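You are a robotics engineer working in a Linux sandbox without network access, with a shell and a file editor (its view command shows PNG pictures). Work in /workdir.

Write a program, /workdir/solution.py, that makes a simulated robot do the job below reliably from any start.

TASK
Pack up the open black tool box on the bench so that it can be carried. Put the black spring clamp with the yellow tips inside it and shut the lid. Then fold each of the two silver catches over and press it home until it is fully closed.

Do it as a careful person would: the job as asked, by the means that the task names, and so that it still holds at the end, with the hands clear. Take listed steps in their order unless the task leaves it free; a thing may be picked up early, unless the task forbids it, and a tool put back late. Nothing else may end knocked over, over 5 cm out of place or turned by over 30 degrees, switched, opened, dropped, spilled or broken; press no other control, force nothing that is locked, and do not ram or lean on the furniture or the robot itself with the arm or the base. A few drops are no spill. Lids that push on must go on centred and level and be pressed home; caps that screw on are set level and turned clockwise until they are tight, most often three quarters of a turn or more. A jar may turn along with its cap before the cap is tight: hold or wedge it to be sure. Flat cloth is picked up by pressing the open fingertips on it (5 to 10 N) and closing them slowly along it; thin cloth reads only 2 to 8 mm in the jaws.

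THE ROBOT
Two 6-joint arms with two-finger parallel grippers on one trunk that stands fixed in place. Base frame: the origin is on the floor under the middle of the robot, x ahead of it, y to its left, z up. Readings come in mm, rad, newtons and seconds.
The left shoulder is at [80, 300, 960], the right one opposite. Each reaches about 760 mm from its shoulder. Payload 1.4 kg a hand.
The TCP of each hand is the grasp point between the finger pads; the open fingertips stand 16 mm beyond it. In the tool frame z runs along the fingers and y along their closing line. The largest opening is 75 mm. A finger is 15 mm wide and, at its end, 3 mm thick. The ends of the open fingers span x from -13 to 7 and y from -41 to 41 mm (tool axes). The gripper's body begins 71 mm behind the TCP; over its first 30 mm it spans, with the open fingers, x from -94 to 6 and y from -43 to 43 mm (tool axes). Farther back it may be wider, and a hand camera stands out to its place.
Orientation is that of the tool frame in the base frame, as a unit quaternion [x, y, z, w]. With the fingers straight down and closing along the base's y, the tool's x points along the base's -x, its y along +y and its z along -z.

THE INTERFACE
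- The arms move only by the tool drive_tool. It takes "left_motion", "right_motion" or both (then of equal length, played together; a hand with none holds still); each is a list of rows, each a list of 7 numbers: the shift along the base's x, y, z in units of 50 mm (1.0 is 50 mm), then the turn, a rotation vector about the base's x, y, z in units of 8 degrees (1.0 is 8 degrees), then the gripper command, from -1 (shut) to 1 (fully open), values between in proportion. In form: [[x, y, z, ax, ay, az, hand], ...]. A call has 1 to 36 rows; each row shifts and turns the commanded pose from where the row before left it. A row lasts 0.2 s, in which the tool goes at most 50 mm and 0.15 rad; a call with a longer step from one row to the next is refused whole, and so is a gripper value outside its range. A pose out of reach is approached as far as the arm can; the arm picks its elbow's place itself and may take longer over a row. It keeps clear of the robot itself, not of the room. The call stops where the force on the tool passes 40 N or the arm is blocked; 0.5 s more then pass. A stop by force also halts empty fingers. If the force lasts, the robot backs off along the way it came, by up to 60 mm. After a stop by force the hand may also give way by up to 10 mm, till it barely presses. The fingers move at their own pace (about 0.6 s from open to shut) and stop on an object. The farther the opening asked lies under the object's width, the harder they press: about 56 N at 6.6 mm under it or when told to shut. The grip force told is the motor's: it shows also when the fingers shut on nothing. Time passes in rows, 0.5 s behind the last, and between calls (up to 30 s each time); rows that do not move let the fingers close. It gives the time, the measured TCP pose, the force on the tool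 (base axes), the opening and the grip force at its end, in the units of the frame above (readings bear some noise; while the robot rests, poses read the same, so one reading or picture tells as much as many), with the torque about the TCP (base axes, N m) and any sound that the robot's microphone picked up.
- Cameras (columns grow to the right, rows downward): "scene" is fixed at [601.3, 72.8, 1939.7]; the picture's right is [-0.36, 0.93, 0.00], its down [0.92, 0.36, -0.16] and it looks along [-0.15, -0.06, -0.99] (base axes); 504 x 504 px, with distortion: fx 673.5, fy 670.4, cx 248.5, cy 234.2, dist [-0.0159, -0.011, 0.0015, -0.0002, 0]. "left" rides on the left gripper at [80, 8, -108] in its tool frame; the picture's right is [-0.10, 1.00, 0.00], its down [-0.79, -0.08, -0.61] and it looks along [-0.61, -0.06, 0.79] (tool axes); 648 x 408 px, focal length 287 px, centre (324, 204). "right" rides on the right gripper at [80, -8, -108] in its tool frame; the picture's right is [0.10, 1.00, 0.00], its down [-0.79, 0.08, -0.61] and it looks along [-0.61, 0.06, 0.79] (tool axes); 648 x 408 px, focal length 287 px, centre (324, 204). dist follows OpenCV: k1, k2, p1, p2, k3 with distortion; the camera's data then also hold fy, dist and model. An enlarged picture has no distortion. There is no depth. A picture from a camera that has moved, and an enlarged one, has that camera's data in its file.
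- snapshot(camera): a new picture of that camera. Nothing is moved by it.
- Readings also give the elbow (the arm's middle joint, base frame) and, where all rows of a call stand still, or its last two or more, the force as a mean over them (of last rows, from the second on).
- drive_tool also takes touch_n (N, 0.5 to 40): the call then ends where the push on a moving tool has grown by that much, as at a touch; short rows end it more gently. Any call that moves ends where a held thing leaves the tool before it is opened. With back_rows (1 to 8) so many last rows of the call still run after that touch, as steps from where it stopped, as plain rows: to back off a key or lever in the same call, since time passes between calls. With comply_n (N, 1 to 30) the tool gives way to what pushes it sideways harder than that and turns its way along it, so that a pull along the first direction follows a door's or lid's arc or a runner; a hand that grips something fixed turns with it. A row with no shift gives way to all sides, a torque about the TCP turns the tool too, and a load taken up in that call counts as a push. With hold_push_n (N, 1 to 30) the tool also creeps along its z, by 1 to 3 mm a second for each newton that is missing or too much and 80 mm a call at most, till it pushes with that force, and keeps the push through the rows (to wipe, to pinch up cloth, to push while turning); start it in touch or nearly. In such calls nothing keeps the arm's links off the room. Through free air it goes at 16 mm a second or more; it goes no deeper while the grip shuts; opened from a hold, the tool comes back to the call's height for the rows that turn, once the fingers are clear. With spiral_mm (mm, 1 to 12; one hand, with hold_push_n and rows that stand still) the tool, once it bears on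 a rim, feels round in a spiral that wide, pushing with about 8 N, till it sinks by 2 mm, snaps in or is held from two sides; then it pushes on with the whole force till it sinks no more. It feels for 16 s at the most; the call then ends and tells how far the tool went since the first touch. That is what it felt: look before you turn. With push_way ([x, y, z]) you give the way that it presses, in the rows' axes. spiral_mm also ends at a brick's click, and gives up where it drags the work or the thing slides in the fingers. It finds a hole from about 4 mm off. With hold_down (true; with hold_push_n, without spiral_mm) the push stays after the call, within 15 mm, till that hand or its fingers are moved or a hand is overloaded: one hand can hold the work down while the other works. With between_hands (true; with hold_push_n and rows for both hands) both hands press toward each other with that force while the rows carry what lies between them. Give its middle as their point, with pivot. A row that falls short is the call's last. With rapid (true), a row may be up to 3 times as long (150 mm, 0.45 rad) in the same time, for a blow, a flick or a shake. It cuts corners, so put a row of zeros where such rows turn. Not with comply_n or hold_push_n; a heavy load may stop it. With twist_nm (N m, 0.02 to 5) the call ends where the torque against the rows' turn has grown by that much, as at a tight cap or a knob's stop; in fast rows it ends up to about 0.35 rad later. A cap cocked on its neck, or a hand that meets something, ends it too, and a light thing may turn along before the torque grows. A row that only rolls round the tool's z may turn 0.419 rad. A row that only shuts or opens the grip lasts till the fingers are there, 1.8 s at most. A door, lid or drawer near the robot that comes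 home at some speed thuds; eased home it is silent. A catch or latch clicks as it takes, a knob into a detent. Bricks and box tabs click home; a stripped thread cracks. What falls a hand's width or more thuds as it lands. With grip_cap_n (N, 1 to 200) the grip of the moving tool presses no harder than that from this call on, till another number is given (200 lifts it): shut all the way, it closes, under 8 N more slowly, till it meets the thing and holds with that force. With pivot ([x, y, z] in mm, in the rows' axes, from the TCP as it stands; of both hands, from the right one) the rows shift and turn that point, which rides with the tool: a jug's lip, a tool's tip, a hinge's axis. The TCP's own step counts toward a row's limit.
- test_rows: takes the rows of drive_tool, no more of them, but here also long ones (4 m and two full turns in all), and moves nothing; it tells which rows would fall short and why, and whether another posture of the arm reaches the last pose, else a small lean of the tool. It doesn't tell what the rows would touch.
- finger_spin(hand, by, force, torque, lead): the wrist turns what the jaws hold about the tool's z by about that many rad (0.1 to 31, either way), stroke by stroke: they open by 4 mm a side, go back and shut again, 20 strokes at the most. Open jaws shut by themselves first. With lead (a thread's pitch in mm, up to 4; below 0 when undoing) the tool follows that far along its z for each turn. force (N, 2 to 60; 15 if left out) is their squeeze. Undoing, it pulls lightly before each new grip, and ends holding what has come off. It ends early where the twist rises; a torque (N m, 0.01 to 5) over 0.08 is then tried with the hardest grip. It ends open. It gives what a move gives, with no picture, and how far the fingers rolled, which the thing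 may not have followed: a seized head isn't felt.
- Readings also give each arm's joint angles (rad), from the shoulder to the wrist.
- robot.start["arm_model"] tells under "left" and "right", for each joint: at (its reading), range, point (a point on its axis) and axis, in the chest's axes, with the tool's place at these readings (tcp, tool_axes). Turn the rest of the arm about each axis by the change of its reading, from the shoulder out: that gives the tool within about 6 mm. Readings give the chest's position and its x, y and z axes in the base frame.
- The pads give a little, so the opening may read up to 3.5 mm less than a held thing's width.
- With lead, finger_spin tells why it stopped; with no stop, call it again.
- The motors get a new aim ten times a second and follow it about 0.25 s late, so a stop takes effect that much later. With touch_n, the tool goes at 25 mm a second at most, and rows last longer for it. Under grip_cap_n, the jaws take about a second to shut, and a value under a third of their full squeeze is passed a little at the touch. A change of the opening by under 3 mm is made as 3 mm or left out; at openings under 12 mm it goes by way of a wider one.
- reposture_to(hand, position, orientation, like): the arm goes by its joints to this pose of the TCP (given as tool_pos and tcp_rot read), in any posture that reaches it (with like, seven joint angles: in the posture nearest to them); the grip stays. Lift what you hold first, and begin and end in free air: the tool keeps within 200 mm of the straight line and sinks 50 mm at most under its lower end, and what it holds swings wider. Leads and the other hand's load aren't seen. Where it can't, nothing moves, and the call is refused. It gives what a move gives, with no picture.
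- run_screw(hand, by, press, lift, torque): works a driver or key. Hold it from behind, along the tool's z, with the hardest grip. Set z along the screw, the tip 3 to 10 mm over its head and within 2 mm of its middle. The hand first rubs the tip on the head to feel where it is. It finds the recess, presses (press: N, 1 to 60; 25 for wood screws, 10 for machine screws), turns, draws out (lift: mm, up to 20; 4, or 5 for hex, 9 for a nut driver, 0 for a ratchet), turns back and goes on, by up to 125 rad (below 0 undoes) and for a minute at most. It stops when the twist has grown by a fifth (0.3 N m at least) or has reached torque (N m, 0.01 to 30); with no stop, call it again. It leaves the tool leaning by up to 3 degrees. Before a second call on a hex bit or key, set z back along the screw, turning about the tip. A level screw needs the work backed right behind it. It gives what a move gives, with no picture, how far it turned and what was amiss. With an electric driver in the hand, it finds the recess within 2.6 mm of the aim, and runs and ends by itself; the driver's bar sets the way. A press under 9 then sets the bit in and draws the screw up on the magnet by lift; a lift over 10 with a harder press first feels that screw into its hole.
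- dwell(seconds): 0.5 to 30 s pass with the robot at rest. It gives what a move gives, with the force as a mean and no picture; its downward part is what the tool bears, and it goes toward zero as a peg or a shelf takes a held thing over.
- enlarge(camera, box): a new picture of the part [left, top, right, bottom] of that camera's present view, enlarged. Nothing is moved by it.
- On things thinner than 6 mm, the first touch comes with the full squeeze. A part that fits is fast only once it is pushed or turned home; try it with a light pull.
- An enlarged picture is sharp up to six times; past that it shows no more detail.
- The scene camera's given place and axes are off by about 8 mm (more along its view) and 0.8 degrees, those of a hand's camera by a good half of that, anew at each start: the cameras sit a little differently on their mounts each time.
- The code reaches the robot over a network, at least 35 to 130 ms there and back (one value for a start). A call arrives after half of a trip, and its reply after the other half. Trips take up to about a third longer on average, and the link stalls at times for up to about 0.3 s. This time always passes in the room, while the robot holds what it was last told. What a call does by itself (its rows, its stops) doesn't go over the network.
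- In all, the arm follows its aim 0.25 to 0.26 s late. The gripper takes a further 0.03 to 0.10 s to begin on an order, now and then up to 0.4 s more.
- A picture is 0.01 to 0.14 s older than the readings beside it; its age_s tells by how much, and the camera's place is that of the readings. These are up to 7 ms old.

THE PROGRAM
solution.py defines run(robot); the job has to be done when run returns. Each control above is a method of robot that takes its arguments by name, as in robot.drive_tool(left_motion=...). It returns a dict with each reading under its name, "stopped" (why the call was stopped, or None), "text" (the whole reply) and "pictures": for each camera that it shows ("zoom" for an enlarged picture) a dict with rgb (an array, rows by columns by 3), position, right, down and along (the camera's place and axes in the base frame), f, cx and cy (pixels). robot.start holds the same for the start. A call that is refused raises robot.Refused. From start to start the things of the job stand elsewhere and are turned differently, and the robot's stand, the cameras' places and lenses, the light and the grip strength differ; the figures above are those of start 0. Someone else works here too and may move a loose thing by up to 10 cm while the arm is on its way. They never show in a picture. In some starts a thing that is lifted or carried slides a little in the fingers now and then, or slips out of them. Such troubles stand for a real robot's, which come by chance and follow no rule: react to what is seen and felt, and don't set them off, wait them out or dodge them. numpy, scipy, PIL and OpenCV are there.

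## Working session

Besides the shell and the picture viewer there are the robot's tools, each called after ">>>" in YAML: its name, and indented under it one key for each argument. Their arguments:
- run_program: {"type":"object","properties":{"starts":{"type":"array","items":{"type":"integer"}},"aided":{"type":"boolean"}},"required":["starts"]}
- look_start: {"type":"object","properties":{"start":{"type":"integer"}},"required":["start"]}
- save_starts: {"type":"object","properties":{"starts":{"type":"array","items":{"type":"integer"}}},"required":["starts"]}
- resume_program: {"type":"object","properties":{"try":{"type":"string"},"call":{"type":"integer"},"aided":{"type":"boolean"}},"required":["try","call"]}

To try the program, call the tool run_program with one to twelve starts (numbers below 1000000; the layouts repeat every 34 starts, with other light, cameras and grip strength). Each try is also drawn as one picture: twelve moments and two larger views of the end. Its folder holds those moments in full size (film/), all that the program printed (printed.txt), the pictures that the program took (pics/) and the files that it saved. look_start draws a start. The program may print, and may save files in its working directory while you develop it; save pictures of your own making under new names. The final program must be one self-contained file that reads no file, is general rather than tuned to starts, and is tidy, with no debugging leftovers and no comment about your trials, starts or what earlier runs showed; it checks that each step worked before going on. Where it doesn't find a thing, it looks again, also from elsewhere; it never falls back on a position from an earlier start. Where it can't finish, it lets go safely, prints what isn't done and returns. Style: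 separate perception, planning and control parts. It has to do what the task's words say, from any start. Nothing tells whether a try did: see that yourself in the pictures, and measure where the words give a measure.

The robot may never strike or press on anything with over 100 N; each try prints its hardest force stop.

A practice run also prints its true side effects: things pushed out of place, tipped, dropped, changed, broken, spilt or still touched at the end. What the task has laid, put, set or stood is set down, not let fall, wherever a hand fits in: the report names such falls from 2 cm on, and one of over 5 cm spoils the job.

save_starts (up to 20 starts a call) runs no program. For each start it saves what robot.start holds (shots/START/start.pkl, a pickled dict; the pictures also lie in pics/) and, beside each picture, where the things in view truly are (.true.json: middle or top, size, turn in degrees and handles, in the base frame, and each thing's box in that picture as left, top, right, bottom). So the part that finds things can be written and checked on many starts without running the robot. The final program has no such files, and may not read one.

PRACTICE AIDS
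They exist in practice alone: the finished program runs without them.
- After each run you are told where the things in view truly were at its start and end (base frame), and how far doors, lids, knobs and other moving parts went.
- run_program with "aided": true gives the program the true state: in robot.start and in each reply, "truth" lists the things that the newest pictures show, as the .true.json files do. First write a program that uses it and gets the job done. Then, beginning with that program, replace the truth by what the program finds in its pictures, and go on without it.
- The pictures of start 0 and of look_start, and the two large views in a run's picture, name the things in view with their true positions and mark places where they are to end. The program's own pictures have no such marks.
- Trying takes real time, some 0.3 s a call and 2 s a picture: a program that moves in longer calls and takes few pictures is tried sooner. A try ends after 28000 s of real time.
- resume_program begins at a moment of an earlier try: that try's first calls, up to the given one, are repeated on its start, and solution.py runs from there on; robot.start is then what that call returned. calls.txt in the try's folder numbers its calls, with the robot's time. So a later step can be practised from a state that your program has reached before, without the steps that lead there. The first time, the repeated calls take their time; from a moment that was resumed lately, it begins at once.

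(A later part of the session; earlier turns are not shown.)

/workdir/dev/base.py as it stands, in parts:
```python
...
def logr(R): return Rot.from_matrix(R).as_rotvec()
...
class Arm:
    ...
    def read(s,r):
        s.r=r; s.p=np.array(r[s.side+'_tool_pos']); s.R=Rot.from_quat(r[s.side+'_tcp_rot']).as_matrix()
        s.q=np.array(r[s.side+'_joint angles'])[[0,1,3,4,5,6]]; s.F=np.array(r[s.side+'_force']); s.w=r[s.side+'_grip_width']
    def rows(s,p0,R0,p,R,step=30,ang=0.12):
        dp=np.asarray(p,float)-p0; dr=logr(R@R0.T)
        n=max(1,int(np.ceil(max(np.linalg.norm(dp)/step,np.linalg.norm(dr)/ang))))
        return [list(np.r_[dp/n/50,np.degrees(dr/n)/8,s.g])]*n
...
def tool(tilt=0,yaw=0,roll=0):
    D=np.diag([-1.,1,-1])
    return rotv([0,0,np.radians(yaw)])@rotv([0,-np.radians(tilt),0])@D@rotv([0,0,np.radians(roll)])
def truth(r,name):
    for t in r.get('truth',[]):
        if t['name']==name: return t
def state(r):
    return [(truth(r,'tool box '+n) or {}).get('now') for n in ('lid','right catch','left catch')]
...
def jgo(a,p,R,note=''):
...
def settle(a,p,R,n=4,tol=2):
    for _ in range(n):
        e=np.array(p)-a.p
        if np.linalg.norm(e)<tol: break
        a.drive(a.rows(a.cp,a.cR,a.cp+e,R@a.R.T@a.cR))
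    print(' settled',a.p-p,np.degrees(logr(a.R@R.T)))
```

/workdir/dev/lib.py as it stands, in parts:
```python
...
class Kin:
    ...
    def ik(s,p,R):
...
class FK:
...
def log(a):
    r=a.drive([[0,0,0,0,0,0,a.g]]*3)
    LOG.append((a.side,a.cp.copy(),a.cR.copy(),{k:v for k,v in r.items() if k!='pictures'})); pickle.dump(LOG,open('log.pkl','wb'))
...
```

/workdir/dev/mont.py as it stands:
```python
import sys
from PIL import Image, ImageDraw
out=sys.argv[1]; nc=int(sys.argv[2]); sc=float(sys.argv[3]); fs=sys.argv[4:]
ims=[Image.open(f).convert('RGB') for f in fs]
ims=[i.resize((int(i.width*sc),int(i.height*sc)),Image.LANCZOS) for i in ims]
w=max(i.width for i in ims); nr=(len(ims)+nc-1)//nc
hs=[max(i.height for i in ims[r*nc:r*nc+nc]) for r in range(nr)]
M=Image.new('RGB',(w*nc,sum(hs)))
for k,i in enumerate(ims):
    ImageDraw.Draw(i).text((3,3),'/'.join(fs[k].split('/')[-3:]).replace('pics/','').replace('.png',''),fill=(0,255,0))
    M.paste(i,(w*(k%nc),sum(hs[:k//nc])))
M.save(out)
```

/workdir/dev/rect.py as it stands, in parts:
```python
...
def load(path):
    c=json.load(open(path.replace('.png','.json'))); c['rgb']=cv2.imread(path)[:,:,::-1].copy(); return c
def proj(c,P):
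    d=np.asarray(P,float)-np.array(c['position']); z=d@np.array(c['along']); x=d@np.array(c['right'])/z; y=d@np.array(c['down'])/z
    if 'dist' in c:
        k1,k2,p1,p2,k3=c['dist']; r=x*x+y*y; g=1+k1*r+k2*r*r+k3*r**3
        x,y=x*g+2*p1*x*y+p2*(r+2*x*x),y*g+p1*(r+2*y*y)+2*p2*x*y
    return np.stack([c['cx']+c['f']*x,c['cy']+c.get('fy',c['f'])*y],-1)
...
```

View /workdir/pics/m.png

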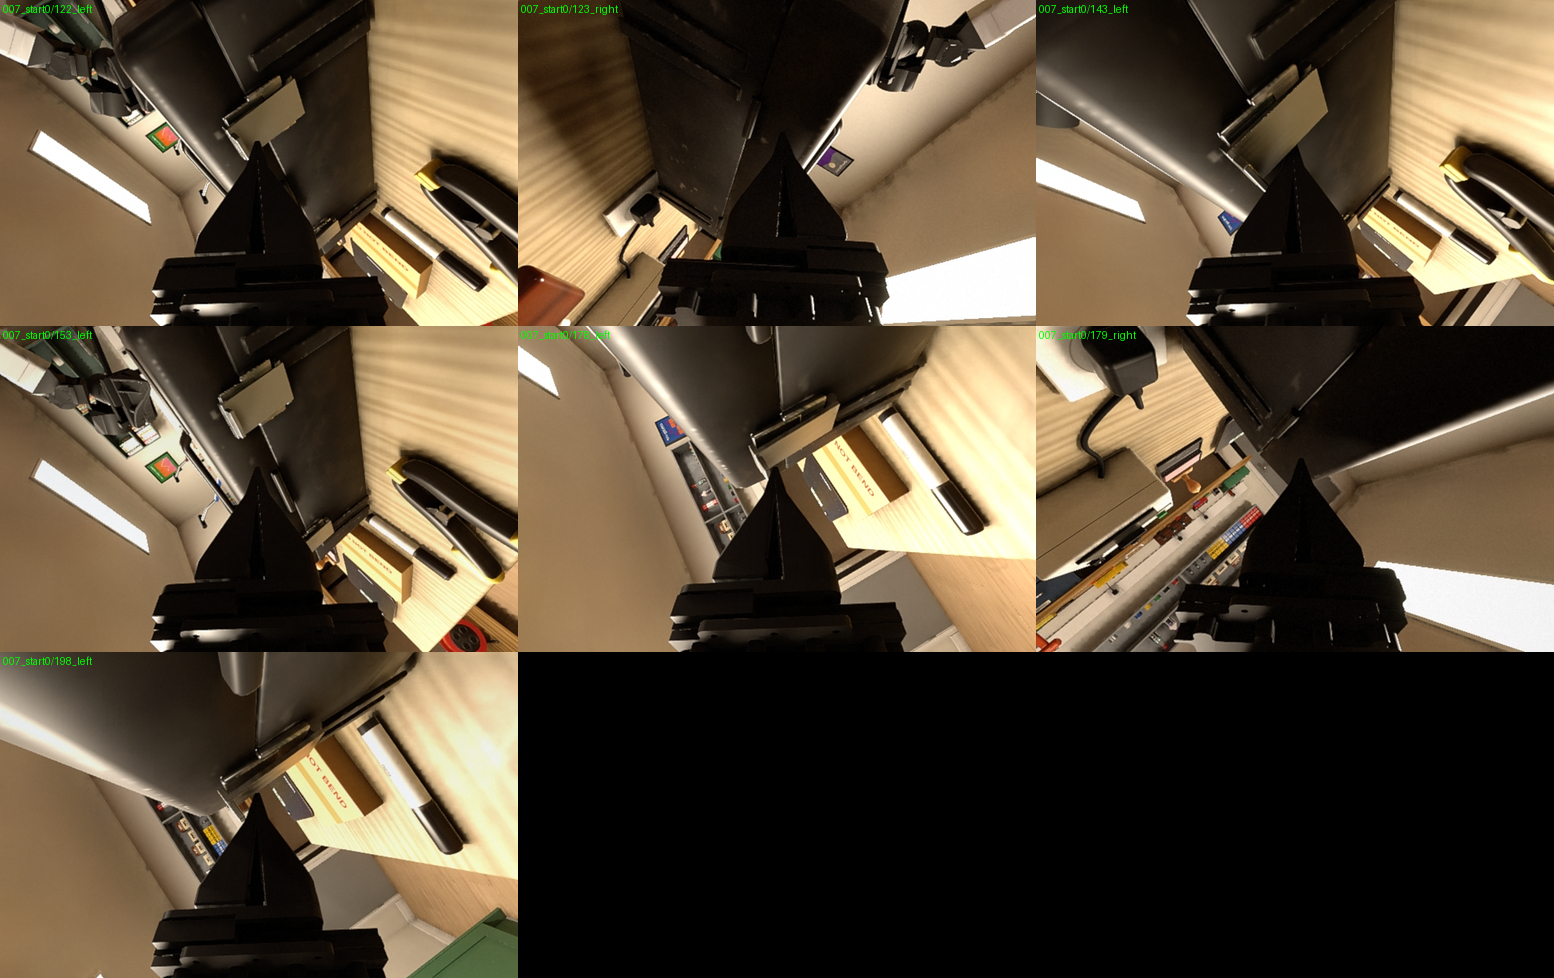

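```bash
cd /workdir/dev; cat > t.py <<'E'
from lib import *
np.set_printoptions(precision=2)
st=pickle.load(open('../shots/0/start.pkl','rb'))
LG=pickle.load(open('../runs/007_start0/log.pkl','rb'))
for side in ('left','right'):
    k=Kin(st,side); fk=FK(st,side); D=[];T=[]
    for s,cp,cR,r in LG:
        if s!=side: continue
        q=np.array(r[s+'_joint angles'])[[0,1,3,4,5,6]]; p=np.array(r[s+'_tool_pos']); R=Rot.from_quat(r[s+'_tcp_rot']).as_matrix()
        qm=k.ik(p,R)[0]; qc=k.ik(cp,cR)[0]; pf,Rf,J=fk(q)
        tau=-J.T@np.r_[r[s+'_force'],r[s+'_wrist_torque']]
        D.append(qc-qm);T.append(tau)
        if side=='left' and len(D)%2==0: print(np.degrees(qc-qm),tau,pf-p,np.degrees(qm-q))
    D=np.array(D);T=np.array(T)
    for j in range(6):
        c=np.polyfit(D[:,j],T[:,j],1); print(side,j,c,np.std(np.polyval(c,D[:,j])-T[:,j]),np.degrees(D[:,j].std()))
E
python3 t.py
```

```text
[ 0.08 -2.19  0.79 -1.21  0.64  1.13] [ 1.58 -0.23  0.97  0.74 -0.32  0.05] [-0.14 -0.23  0.  ] [-0.04  0.02 -0.02  0.01 -0.04 -0.04]
[ 0.28 -1.74  0.12 -0.73  0.74  1.04] [ 1.64 -0.17  1.01  0.76 -0.32  0.06] [ 0.18 -0.22 -0.1 ] [-0.02 -0.17  0.19 -0.18  0.1   0.14]
[ 0.61 -1.98  0.35 -1.14  0.63  1.21] [ 1.42  0.09  1.14  0.71 -0.17  0.02] [ 0.37 -0.18  0.  ] [-0.02 -0.02  0.01  0.14 -0.02 -0.06]
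[ 1.37 -1.73  0.18 -1.84 -0.48  1.35] [ 2.89 -0.24  0.56  0.43 -0.57  0.1 ] [ 0.21 -0.06 -0.15] [-0.    0.05 -0.13  0.26 -0.01 -0.11]
[ 2.14 -1.59 -0.03 -2.6  -1.16  1.71] [ 3.87  0.09  0.69  0.37 -0.67  0.07] [0.28 0.39 0.16] [ 0.06  0.02 -0.02  0.09  0.02 -0.02]
[ 2.78 -1.8   0.16 -1.36 -3.06  2.21] [ 4.45  0.15  0.64  0.39 -0.85  0.28] [-0.08 -0.54 -0.49] [-0.09 -0.06  0.01  0.02 -0.05  0.03]
[ 3.7  -1.93  0.09 -1.73 -4.55  2.75] [ 5.41 -0.23  0.56  0.44 -1.23  0.32] [ 0.14 -0.26  0.27] [-0.01 -0.07  0.1  -0.02  0.13  0.04]
[ 4.55 -1.74 -0.14 -2.44 -6.07  3.11] [ 6.44  0.03  0.37  0.17 -1.45  0.36] [0.51 0.03 0.51] [ 0.01 -0.02  0.1   0.04  0.03  0.06]
[ 4.79 -1.7  -0.15 -1.08 -7.06  3.48] [ 6.91  0.22  0.88  0.58 -1.47  0.52] [-0.17 -0.35 -0.24] [-0.05 -0.08  0.1  -0.15  0.01  0.13]
[-0.06 -0.37 -0.89 -0.23 -0.59  0.81] [-1.35 -0.14 -1.12 -0.79 -0.09 -0.06] [ 0.18 -0.14 -0.67] [-0.04  0.01 -0.13  0.22 -0.08 -0.13]
[ 0.48 -1.05 -0.09  0.06  1.32  0.15] [ 0.8  -0.16  0.71  0.49 -0.61 -0.05] [-0.04 -0.38  0.71] [-0.03  0.01  0.07 -0.    0.07 -0.03]
[ 0.93 -2.26 -0.05 -0.79  1.26  0.45] [ 2.02 -1.08  0.01  0.3  -0.77  0.13] [0.25 0.12 0.05] [ 0.01 -0.02  0.01  0.07 -0.04 -0.04]
[ 1.58 -2.31  0.24 -1.51  0.97  1.  ] [ 2.13 -0.9  -0.13  0.17 -0.65  0.19] [-0.02 -0.57 -0.91] [-0.06 -0.02 -0.17  0.17 -0.09 -0.11]
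[ 1.94 -2.14 -0.15 -1.45  0.04  0.8 ] [ 3.45 -0.51  0.79  0.65 -1.17  0.03] [ 0.35 -0.04 -0.29] [-0.02 -0.06  0.05  0.03 -0.08 -0.03]
[ 2.43 -1.99 -0.36 -1.75 -0.57  0.92] [ 3.61 -1.4  -0.44 -0.   -0.94  0.19] [-0.22  0.04  0.28] [ 0.01  0.08 -0.13  0.1   0.02 -0.05]
[ 2.9  -1.78 -0.67 -1.89 -1.53  1.16] [ 3.9  -0.41  0.23  0.19 -0.92  0.03] [ 0.06 -0.09  0.57] [ 0.01 -0.01  0.07  0.02  0.07 -0.05]
[ 3.48 -1.61 -0.94 -1.42 -2.88  1.28] [ 5.09 -1.57 -1.08 -0.43 -1.    0.26] [0.41 0.76 0.5 ] [ 0.05  0.    0.13 -0.14 -0.12 -0.07]
[ 4.13 -1.4  -1.12 -1.43 -3.85  1.41] [ 5.15 -1.09 -1.13 -0.56 -0.8   0.31] [ 0.12 -0.24  0.52] [-0.03  0.04 -0.01  0.08 -0.05 -0.05]
[ 4.67 -1.16 -1.38 -1.5  -5.2   1.61] [ 5.67 -1.47 -1.77 -0.93 -0.72  0.35] [-0.1  -0.04  0.39] [-0.    0.1  -0.17  0.19 -0.02 -0.08]
[ 0.12 -0.03 -0.99  1.19  0.43 -0.4 ] [-1.6  -0.1  -0.94 -0.73  0.7   0.01] [0.13 0.14 0.75] [ 0.01 -0.1   0.36 -0.31  0.03  0.1 ]
left 0 [74.51  0.43] 0.7854605764571053 1.676002589886636
left 1 [ 1.19 -0.41] 0.5243026096932712 0.5133001281887495
left 2 [71.19  0.44] 0.5228559623225748 0.5624305127068323
left 3 [-8.84 -0.07] 0.5294595383874162 0.7842854223745769
left 4 [ 7.47 -0.52] 0.3979172812843227 2.642196917956441
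left 5 [ 8.02 -0.03] 0.09417463319748552 0.9418312134041343
right 0 [81.72 -0.22] 0.5808346392685686 2.057127120626638
right 1 [36.96  0.32] 0.6495947202888047 0.45603760539878346
right 2 [33.88 -0.81] 0.869771639164256 0.6081168702507074
right 3 [ 3.33 -0.14] 0.558040617842422 0.7462289754616457
right 4 [12.06  0.18] 0.317644716220264 2.1595666041931283
right 5 [ 5.99 -0.  ] 0.10595996027892385 1.000296334301833
```

```bash
cd /workdir/dev
cat > e4.py <<'E'
K=np.array([80,80,80,10,10,10.])
def run(robot):
    L=Arm(robot,'left'); A=Arm(robot,'right'); L.g=A.g=-1
    for a in (L,A): a.fk=FK(robot.start,a.side)
    bx,by,_=truth(robot.start,'tool box')['centre']
    jgo(A,[380,-230,1130],tool(65,50,0))
    for cx,RL,RR in ((-115,tool(65,-80,-70),tool(70,75,70)),(109,tool(70,-50,-75),tool(70,52,45))):
        bx,by,_=truth(L.r,'tool box')['centre']
        pl=np.array([bx+cx,by+122,1003])-RL[:,2]*16; pr=np.array([bx+cx-5,by-108,1010])-RR[:,2]*16
        jgo(L,pl+[-30,110,50],RL); jgo(A,pr+[-40,-90,60],RR)
        jgo(L,pl+[0,10,0],RL); settle(L,pl+[0,10,0],RL)
        jgo(A,pr+[0,-8,0],RR); settle(A,pr+[0,-8,0],RR)
        robot.enlarge(camera='left',box=[224,80,444,260])
        ref={a:(a.p+16*a.R[:,2],a.R.copy(),a.cp.copy(),a.cR.copy()) for a in (L,A)}
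        def both(goal,step=8):
            rr={a:a.rows(a.cp,a.cR,*goal[a],step,0.04) for a in (L,A)}; n=max(len(v) for v in rr.values())
            rr={a:[[x*len(v)/n for x in v[0][:6]]+[-1]]*n+[[0,0,0,0,0,0,-1]]*2 for a,v in rr.items()}
            r=robot.drive_tool(left_motion=rr[L],right_motion=rr[A])
            for a in (L,A): a.read(r); a.cp,a.cR=goal[a]
            return r
        for i in range(18):
            goal={}
            for a,n in ((L,-1),(A,1)):
                n=np.array([0,n,0.]); J=a.fk(a.q)[2]; tip=a.p+16*a.R[:,2]
                Jt=J.copy(); Jt[:3]+=np.cross(J[3:].T,0.016*a.R[:,2]).T
                e=ref[a][0]-tip; e-=n*(e@n)
                dq=Jt[:3].T@n*2/K+np.linalg.solve(Jt,np.r_[e*0.6/1000,0.3*logr(ref[a][1]@a.R.T)])
                qc=a.kin.ik(a.cp,a.cR)[0]; p0,R0,_=a.fk(qc); p1,R1,_=a.fk(qc+dq)
                goal[a]=(a.cp+p1-p0,R1@R0.T@a.cR)
            r=both(goal)
            print(2*i+2,'L',L.p+16*L.R[:,2]-ref[L][0],L.F,round(np.linalg.norm(L.cp-L.p)),'R',A.p+16*A.R[:,2]-ref[A][0],A.F,round(np.linalg.norm(A.cp-A.p)),state(r)[1:],truth(r,'tool box')['centre'][:2],r['stopped'],'click' in r['text'],[l for l in r['text'].split('\n') if not l.startswith(('left','right','chest','clock','truth'))])
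            if i%4==3: robot.enlarge(camera='left',box=[224,80,444,260])
            if 'click' in r['text'] or r['stopped']: break
        robot.enlarge(camera='left',box=[224,80,444,260])
        r=both({a:ref[a][2:] for a in (L,A)})
        jgo(L,pl+[-30,110,50],RL); jgo(A,pr+[-40,-90,60],RR)
E
cat base.py e4.py > ../solution.py
```

```text
(no output)
```

>>> resume_program:
  try: "runs/006_start0"
  call: 83
  aided: true

```text
start 0: the program crashed; ended at 75 s after 3 calls; force stops 0; side effects: none; picture: runs/008_start0/film.png
truly, at the start (base frame, mm): spring clamp middle [617.0, 238.0, 873.0], turned -115.0 degrees; tool box middle [570.0, 15.0, 921.0], turned 180.0 degrees; tool box lid middle [570.0, -159.0, 1079.0], turned to 105.0 degrees (shut 0.0, open 105.0); tool box left catch middle [682.0, 155.0, 939.0], turned to 100.0 degrees (shut 0.0, open 100.0); tool box right catch middle [458.0, 155.0, 939.0], turned to 100.0 degrees (shut 0.0, open 100.0); a tuning peg middle [483.0, -315.0, 939.0], turned to -0.0 degrees (shut -180.0, open 180.0); microfibre cloth middle [415.0, -457.0, 863.0], its own corners [[487.0, -537.0, 863.0], [494.0, -390.0, 866.0], [347.0, -380.0, 866.0], [340.0, -527.0, 864.0]], 100% lying open; low e tuning peg middle [483.0, -365.0, 939.0], turned to -180.0 degrees (shut -180.0, open 180.0); b tuning peg middle [597.0, -315.0, 939.0], turned to -90.0 degrees (shut -180.0, open 180.0); top e tuning peg middle [597.0, -365.0, 939.0], turned to 0.0 degrees (shut -180.0, open 180.0); cork neck rest middle [540.0, -530.0, 893.0], turned 90.0 degrees; marker pen middle [730.0, 200.0, 869.0], turned 90.0 degrees
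truly, at the end (base frame, mm): spring clamp middle [617.0, 238.0, 873.0], turned -115.0 degrees; tool box middle [572.0, 9.0, 922.0], turned -179.0 degrees; tool box lid middle [572.0, 12.0, 1026.0], turned to -0.0 degrees (shut 0.0, open 105.0); tool box left catch middle [681.0, 126.0, 986.0], turned to 3.8 degrees (shut 0.0, open 100.0); tool box right catch middle [457.0, 121.0, 986.0], turned to 3.8 degrees (shut 0.0, open 100.0); marker pen middle [730.0, 200.0, 869.0], turned 90.0 degrees; d tuning peg middle [483.0, -265.0, 939.0], turned to 90.0 degrees (shut -180.0, open 180.0); a tuning peg middle [483.0, -315.0, 939.0], turned to -0.0 degrees (shut -180.0, open 180.0); low e tuning peg middle [483.0, -365.0, 939.0], turned to -180.0 degrees (shut -180.0, open 180.0); cd mailer middle [870.0, 140.0, 875.0], turned 94.0 degrees; g tuning peg middle [597.0, -265.0, 939.0], turned to 0.0 degrees (shut -180.0, open 180.0); b tuning peg middle [597.0, -315.0, 939.0], turned to -90.0 degrees (shut -180.0, open 180.0); top e tuning peg middle [597.0, -365.0, 939.0], turned to 0.0 degrees (shut -180.0, open 180.0); microfibre cloth middle [415.0, -457.0, 863.0], its own corners [[487.0, -537.0, 863.0], [494.0, -390.0, 866.0], [347.0, -380.0, 866.0], [340.0, -527.0, 864.0]], 100% lying open; label printer plug middle [700.0, -130.0, 872.0], turned 90.0 degrees
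truly, parts that move: tool box lid turns from 0 (shut) to 105 (open) degrees: 105 at the start, -0 to 105 on the way, -0 at the end; tool box left catch turns from 0 (shut) to 100 (open) degrees: 100 at the start, 3.8 to 100 on the way, 3.8 at the end; tool box right catch turns from 0 (shut) to 100 (open) degrees: 100 at the start, 3.8 to 100 on the way, 3.8 at the end; a tuning peg turns from -180 (shut) to 180 (open) degrees: -0 at the start, -0 to -0 on the way, -0 at the end; low e tuning peg turns from -180 (shut) to 180 (open) degrees: -180 at the start, -180 to -180 on the way, -180 at the end; b tuning peg turns from -180 (shut) to 180 (open) degrees: -90 at the start, -90 to -90 on the way, -90 at the end; top e tuning peg turns from -180 (shut) to 180 (open) degrees: 0 at the start, 0 to 0 on the way, 0 at the end; d tuning peg turns from -180 (shut) to 180 (open) degrees: 90 at the start, 90 to 90 on the way, 90 at the end
r [ 380. -230. 1130.] err [ 3.8  0.6 -0.3] [-0.5  0.1 -0.8] F [3.9 0.4 2.9] w 0.0 t 74.0 [-0.0, 3.8, 3.8]  
Traceback (most recent call last):
  File "solution.py", line 106, in run
    jgo(L,pl+[-30,110,50],RL); jgo(A,pr+[-40,-90,60],RR)
    ~~~^^^^^^^^^^^^^^^^^^^^^^
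  File "solution.py", line 82, in jgo
    assert e>0 and (q1>a.kin.rng[:,0]).all() and (q1<a.kin.rng[:,1]).all(),(p,np.degrees(q1),e)
           ^^^^^^^^^^^^^^^^^^^^^^^^^^^^^^^^^^^^^^^^^^^^^^^^^^^^^^^^^^^^^^^
AssertionError: (array([ 424.5,  255.3, 1059.8]), array([-15.4,  31.7,  64.9,  94.8,  25.5, -32.6]), np.float64(50.53675830208539))
```

```bash
cd /workdir/dev; sed -i 's/pl+\[-30,110,50\]/pl+[-10,65,15]/g; s/pr+\[-40,-90,60\]/pr+[-30,-60,40]/g' e4.py
python3 - <<'E'
s=open('e4.py').read()
s=s.replace("        jgo(L,pl+[-10,65,15],RL); jgo(A,pr+[-30,-60,40],RR)\n        jgo(L,pl+[0,10","        jgo(L,[480,260,1040],tool(65,-40,-60)); jgo(A,[450,-220,1090],tool(70,45,60))\n        jgo(L,pl+[-10,65,15],RL); jgo(A,pr+[-30,-60,40],RR)\n        jgo(L,pl+[0,10")
open('e4.py','w').write(s)
E
cat base.py e4.py > ../solution.py
```

```text
(no output)
```

>>> resume_program:
  try: "runs/006_start0"
  call: 83
  aided: true

```text
start 0: the program ran to its end; ended at 184 s after 89 calls; force stops 0; side effects: none; picture: runs/009_start0/film.png
truly, at the start (base frame, mm): spring clamp middle [617.0, 238.0, 873.0], turned -115.0 degrees; tool box middle [570.0, 15.0, 921.0], turned 180.0 degrees; tool box lid middle [570.0, -159.0, 1079.0], turned to 105.0 degrees (shut 0.0, open 105.0); tool box left catch middle [682.0, 155.0, 939.0], turned to 100.0 degrees (shut 0.0, open 100.0); tool box right catch middle [458.0, 155.0, 939.0], turned to 100.0 degrees (shut 0.0, open 100.0); a tuning peg middle [483.0, -315.0, 939.0], turned to -0.0 degrees (shut -180.0, open 180.0); microfibre cloth middle [415.0, -457.0, 863.0], its own corners [[487.0, -537.0, 863.0], [494.0, -390.0, 866.0], [347.0, -380.0, 866.0], [340.0, -527.0, 864.0]], 100% lying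 open; low e tuning peg middle [483.0, -365.0, 939.0], turned to -180.0 degrees (shut -180.0, open 180.0); b tuning peg middle [597.0, -315.0, 939.0], turned to -90.0 degrees (shut -180.0, open 180.0); top e tuning peg middle [597.0, -365.0, 939.0], turned to 0.0 degrees (shut -180.0, open 180.0); cork neck rest middle [540.0, -530.0, 893.0], turned 90.0 degrees; marker pen middle [730.0, 200.0, 869.0], turned 90.0 degrees
truly, at the end (base frame, mm): spring clamp middle [617.0, 238.0, 873.0], turned -115.0 degrees; tool box middle [572.0, 9.0, 922.0], turned -179.0 degrees; tool box lid middle [572.0, 12.0, 1026.0], turned to -0.0 degrees (shut 0.0, open 105.0); tool box left catch middle [681.0, 124.0, 986.0], turned to 0.0 degrees (shut 0.0, open 100.0); tool box right catch middle [458.0, 119.0, 986.0], turned to 0.0 degrees (shut 0.0, open 100.0); marker pen middle [730.0, 200.0, 869.0], turned 90.0 degrees; label printer plug middle [700.0, -130.0, 872.0], turned 90.0 degrees; d tuning peg middle [483.0, -265.0, 939.0], turned to 90.0 degrees (shut -180.0, open 180.0); a tuning peg middle [483.0, -315.0, 939.0], turned to -0.0 degrees (shut -180.0, open 180.0); label printer cord middle [804.0, -164.0, 869.0]; cd mailer middle [870.0, 140.0, 875.0], turned 94.0 degrees; label printer lid middle [931.0, -230.0, 948.0], turned to -0.0 degrees (shut 0.0, open 95.0); label printer middle [995.0, -230.0, 901.0], turned 90.0 degrees; label printer text dial middle [1005.0, -235.0, 952.0], turned to 0.0 degrees (shut 0.0, open 110.0); label printer power switch middle [1000.0, -290.0, 948.0], turned to -7.0 degrees (shut -7.0, open 7.0); label printer print key middle [1025.0, -178.0, 947.0], slid to -0.0 (shut 0.0, open 3.0)
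truly, parts that move: tool box lid turns from 0 (shut) to 105 (open) degrees: 105 at the start, -0 to 105 on the way, -0 at the end; tool box left catch turns from 0 (shut) to 100 (open) degrees: 100 at the start, -0 to 100 on the way, 0 at the end; tool box right catch turns from 0 (shut) to 100 (open) degrees: 100 at the start, -0 to 100 on the way, 0 at the end; a tuning peg turns from -180 (shut) to 180 (open) degrees: -0 at the start, -0 to -0 on the way, -0 at the end; low e tuning peg turns from -180 (shut) to 180 (open) degrees: -180 at the start, -180 to -180 on the way, -180 at the end; b tuning peg turns from -180 (shut) to 180 (open) degrees: -90 at the start, -90 to -90 on the way, -90 at the end; top e tuning peg turns from -180 (shut) to 180 (open) degrees: 0 at the start, 0 to 0 on the way, 0 at the end; d tuning peg turns from -180 (shut) to 180 (open) degrees: 90 at the start, 90 to 90 on the way, 90 at the end
 123.7 [-0.0, 0.0, 3.8]  
r [ 418.1 -173.5 1055.5] err [ 1.4  1.6 -8.2] [-0.9  1.8  0.1] F [ 2.5  0.5 -1.6] w 0.0 t 127.4 [-0.0, 0.0, 3.8]  
l [ 480.  260. 1040.] err [-0.7 -1.6 -9.1] [-0.7  1.5 -1.1] F [2.8 0.9 1.6] w 0.0 t 132.9 [-0.0, 0.0, 3.8]  
r [ 450. -220. 1090.] err [ 1.1  2.2 -2.7] [0.1 1.1 0.5] F [ 5.4 -1.9  3.3] w 0.0 t 136.8 [-0.0, 0.0, 3.8]  
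l [ 661.3  207.5 1023.5] err [-1.5  3.1 -6. ] [-0.2  0.5  0.2] F [-14.6  -1.9  -2.4] w 0.0 t 142.3 [-0.0, 0.0, 3.8]  
r [ 636.7 -170.8 1055.5] err [-0.9 -1.1  3.1] [-0.1  0.5 -0.4] F [-13.6   0.2  -3.9] w 0.0 t 147.8 [-0.0, 0.0, 3.8]  
l [ 671.3  152.5 1008.5] err [-2.2  1.8 -6.6] [-0.5  0.9 -0.6] F [-6.7  0.7  0.2] w 0.0 t 149.9 [-0.0, 0.0, 3.8]  
 settled [ 0.6 -0.3 -2. ] [ 0.1  0.2 -0.1]
r [ 666.7 -118.8 1015.5] err [-3. -3.  1.] [-0.1  1.1  0.3] F [-9.8 -0.4 -2.5] w 0.0 t 155.9 [-0.0, 0.0, 3.8]  
 settled [ 1.1 -0.1 -0.5] [-0.1 -0.3 -0.3]
2 L [-0.6 -1.3  0.1] [5.7 3.1 0. ] 21 R [-4.8 11.5 -2.6] [-0.6 -0.9  1.4] 5 [0.0, 3.7] [572.0, 9.0] None False []
4 L [-2.1 -4.6 -1.9] [-3.6  3.3 -1.5] 29 R [-5.5 16.4 -0.5] [-12.9  -3.3  -2.3] 11 [0.0, 3.6] [572.0, 9.0] None False []
6 L [-3.6 -7.2 -2.5] [-1.4  4.8 -2.2] 38 R [-2.6 17.7  4.2] [-6.4 -4.2 -1. ] 22 [0.0, 3.3] [572.0, 9.0] None False []
8 L [-4.3 -9.1 -3.2] [-1.7  6.1 -1.9] 48 R [-1.4 18.5  5.7] [ 4.6 -5.8  1.1] 34 [0.0, 3.2] [572.0, 9.0] None False []
10 L [ -4.6 -10.2  -2.9] [-5.3  9.3 -2.9] 59 R [ 0.6 19.2 -0.2] [-0.1 -6.9  1.7] 46 [0.0, 3.1] [572.0, 9.0] None False []
12 L [ -4.9 -11.2  -2.7] [-9.2  9.6 -4.3] 69 R [ 0.6 19.8 -1.8] [-3.9 -9.1 -0.1] 59 [0.0, 2.9] [572.0, 9.0] None False []
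14 L [ -4.8 -13.1  -3.3] [-7.4 12.6 -3.9] 79 R [ 0.7 20.6 -1.8] [  4.6 -10.5   0.6] 71 [0.0, 2.9] [572.0, 9.0] None False []
16 L [ -2.3 -14.4  -3.5] [ 0.7 14.  -1.7] 91 R [ 0.  21.6 -2.3] [ -0.6 -13.1  -0.2] 83 [0.0, 2.7] [572.0, 9.0] None False []
18 L [ -1.8 -15.1  -3.4] [-5.7 15.9 -3.9] 102 R [ 0.1 22.7  0.1] [  5.  -15.5   0.6] 94 [0.0, 2.6] [572.0, 9.0] None False []
20 L [ -1.2 -16.   -3.4] [-8.2 18.2 -4. ] 114 R [ 0.7 23.8  2.8] [  4.7 -16.4   1.5] 106 [0.0, 2.5] [572.0, 9.0] None False []
22 L [  0.7 -18.7  -2.3] [-6.6 19.2 -5. ] 124 R [-0.4 24.9  3.6] [  5.1 -17.5   2.6] 117 [0.0, -0.0] [572.0, 9.0] None True ['heard: click']
l [ 661.3  207.5 1023.5] err [  2.   -0.8 -18.1] [-0.3  1.5  0.1] F [ 3.7  0.9 -2.2] w 0.0 t 179.4 [-0.0, 0.0, 0.0]  
r [ 636.7 -170.8 1055.5] err [ 4.3  0.1 -6.2] [-0.2  1.1 -0.2] F [ 0.   0.6 -0.9] w 0.0 t 182.3 [-0.0, 0.0, 0.0]
```

```bash
cd /workdir
sed -n 10,22p runs/009_start0/printed.txt | cut -c1-150; P=runs/009_start0/pics; python3 dev/mont.py pics/m.png 4 0.6 $(ls $P/*zoom.png | tail -8)
```

```text
2 L [-1.4 -4.2  0.7] [ 3.   2.1 -0.1] 13 R [-1.8  3.9  0.4] [ 0.9 -0.2 -2.1] 8 [3.8, 3.8] [572.0, 9.0] None False []
4 L [-3.1 -7.2  1.7] [ 2.6  0.6 -1.1] 14 R [-4.3  8.9  3.1] [ 2.1 -0.3 -0.8] 7 [3.7, 3.8] [572.0, 9.0] None False []
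6 L [-3.6 -9.   1.3] [3.2 4.  0.9] 17 R [-4.8 12.8  4.7] [ 1.6 -0.2 -0.1] 6 [3.4, 3.8] [572.0, 9.0] None False []
8 L [-3.7 -9.5  1.4] [-1.9  3.4 -1.5] 21 R [-3.3 13.3  6.1] [-3.5 -2.4 -2. ] 8 [3.2, 3.8] [572.0, 9.0] None False []
10 L [ -3.9 -10.1   1.5] [-2.7  6.5 -1. ] 25 R [-0.4 14.3  7.8] [ 1.3 -5.2  1.5] 13 [2.9, 3.8] [572.0, 9.0] None False []
12 L [ -4.1 -10.6   1.8] [-4.   8.3 -0.8] 29 R [ 0.2 14.3  5.1] [-0.4 -8.   1.9] 18 [2.7, 3.8] [572.0, 9.0] None False []
14 L [ -4.  -11.4   1.8] [-3.9 10.3 -1.1] 33 R [-0.2 14.4  3.5] [ 0.8 -8.5  1.6] 23 [2.5, 3.8] [572.0, 9.0] None False []
16 L [ -4.1 -14.2   2.3] [-3.1 12.7 -0.4] 36 R [-0.4 14.6  2.5] [  0.5 -10.7   2.1] 28 [-0.0, 3.8] [572.0, 9.0] None True ['heard: click']
l [ 444.5  210.3 1024.8] err [-1.4  0.3 -7.5] [ 0.6  1.  -0.5] F [-8.  -5.1 -1.7] w 0.0 t 123.7 [-0.0, 0.0, 3.8]  
r [ 418.1 -173.5 1055.5] err [ 1.4  1.6 -8.2] [-0.9  1.8  0.1] F [ 2.5  0.5 -1.6] w 0.0 t 127.4 [-0.0, 0.0, 3.8]  
l [ 480.  260. 1040.] err [-0.7 -1.6 -9.1] [-0.7  1.5 -1.1] F [2.8 0.9 1.6] w 0.0 t 132.9 [-0.0, 0.0, 3.8]  
r [ 450. -220. 1090.] err [ 1.1  2.2 -2.7] [0.1 1.1 0.5] F [ 5.4 -1.9  3.3] w 0.0 t 136.8 [-0.0, 0.0, 3.8]  
l [ 661.3  207.5 1023.5] err [-1.5  3.1 -6. ] [-0.2  0.5  0.2] F [-14.6  -1.9  -2.4] w 0.0 t 142.3 [-0.0, 0.0, 3.8]  
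```

View /workdir/pics/m.png

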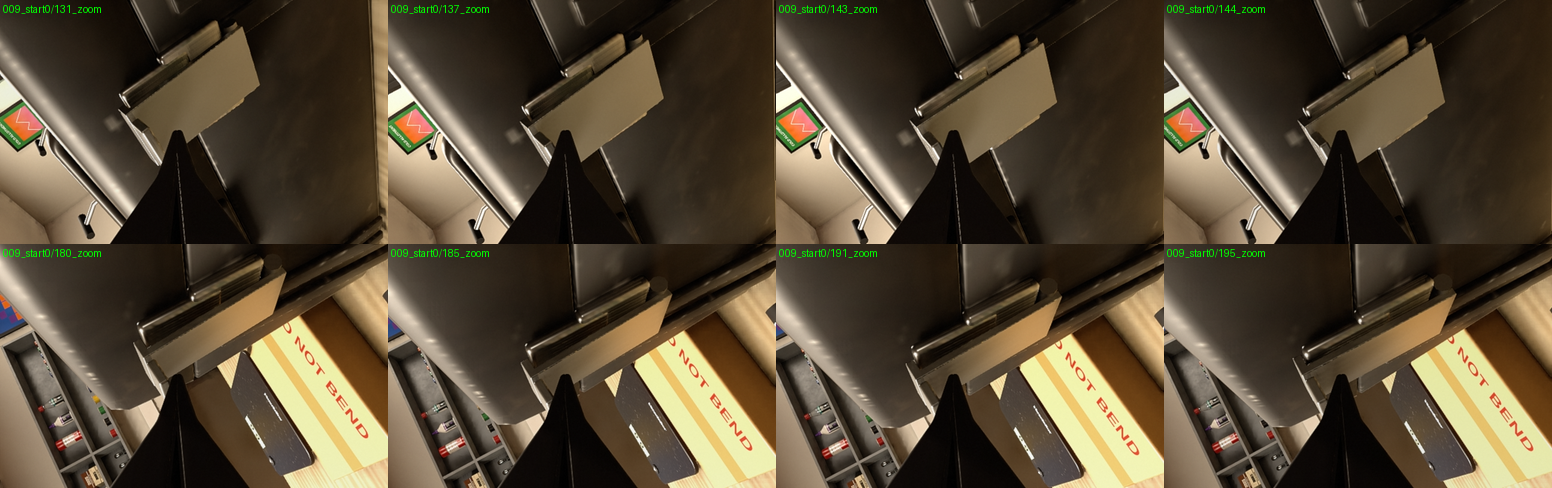

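```bash
cd /workdir/dev; cat > t.py <<'E'
from lib import *; from rect import *
ims=[]
for s in range(0,34,3):
    st=pickle.load(open(f'../shots/{s}/start.pkl','rb')); c=st['pictures']['left']
    p=np.array(st['left_tool_pos']); R=Rot.from_quat(st['left_tcp_rot']).as_matrix()
    print(s,R.T@(c['position']-p),np.round(R.T@c['along'],3).tolist(),np.round(R.T@c['right'],3).tolist(),c['f'],c['cx'],c['cy'],'dist' in c)
    im=cv2.resize((255*(c['rgb'][140:330,200:460]/255.)**.6).astype(np.uint8),None,fx=1.5,fy=1.5,interpolation=cv2.INTER_CUBIC)
    for y in (-37.5,37.5):
      for pts,col in (([(7,y,-60),(7,y,16),(-8,y,16),(-47,y,-30)],(0,255,0)),([(7,y*40.5/37.5,16),(7,y*48.5/37.5,-30)],(255,0,0))):
        uv=(proj(c,p+np.array(pts)@R.T)-[200,140]+.5)*1.5-.5
        cv2.polylines(im,[(uv*16).astype(np.int32)],False,col,1,cv2.LINE_AA,4)
    ims.append(im)
cv2.imwrite('../pics/m.png',np.vstack([np.hstack(ims[i:i+4]) for i in (0,4,8)])[:,:,::-1])
E
python3 t.py
```

```text
0 [  80.4    8.  -108.1] [-0.609, -0.059, 0.791] [-0.098, 0.995, -0.002] 287.1 324.0 204.0 False
3 [  79.2    7.6 -108.4] [-0.608, -0.062, 0.791] [-0.099, 0.995, 0.002] 287.1 324.0 204.0 False
6 [  79.7    7.3 -107.9] [-0.61, -0.061, 0.79] [-0.099, 0.995, -0.0] 287.1 324.0 204.0 False
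9 [  79.9    7.4 -108.4] [-0.609, -0.06, 0.791] [-0.098, 0.995, -0.0] 287.1 324.0 204.0 False
12 [  79.4    7.5 -108.2] [-0.61, -0.061, 0.79] [-0.099, 0.995, 0.001] 287.1 324.0 204.0 False
15 [  80.4    7.4 -108.3] [-0.609, -0.058, 0.791] [-0.096, 0.995, -0.001] 287.1 324.0 204.0 False
18 [  79.3    8.  -108.2] [-0.609, -0.062, 0.791] [-0.098, 0.995, 0.002] 287.1 324.0 204.0 False
21 [  79.2    8.1 -108.5] [-0.609, -0.058, 0.791] [-0.097, 0.995, -0.001] 287.1 324.0 204.0 False
24 [  79.2    7.9 -108.2] [-0.61, -0.06, 0.79] [-0.099, 0.995, -0.001] 287.1 324.0 204.0 False
27 [  80.     8.4 -108.2] [-0.609, -0.06, 0.791] [-0.097, 0.995, 0.0] 287.1 324.0 204.0 False
30 [  79.5    7.7 -108. ] [-0.609, -0.06, 0.791] [-0.098, 0.995, 0.001] 287.1 324.0 204.0 False
33 [  80.     8.3 -108.1] [-0.61, -0.06, 0.79] [-0.097, 0.995, 0.001] 287.1 324.0 204.0 False
```

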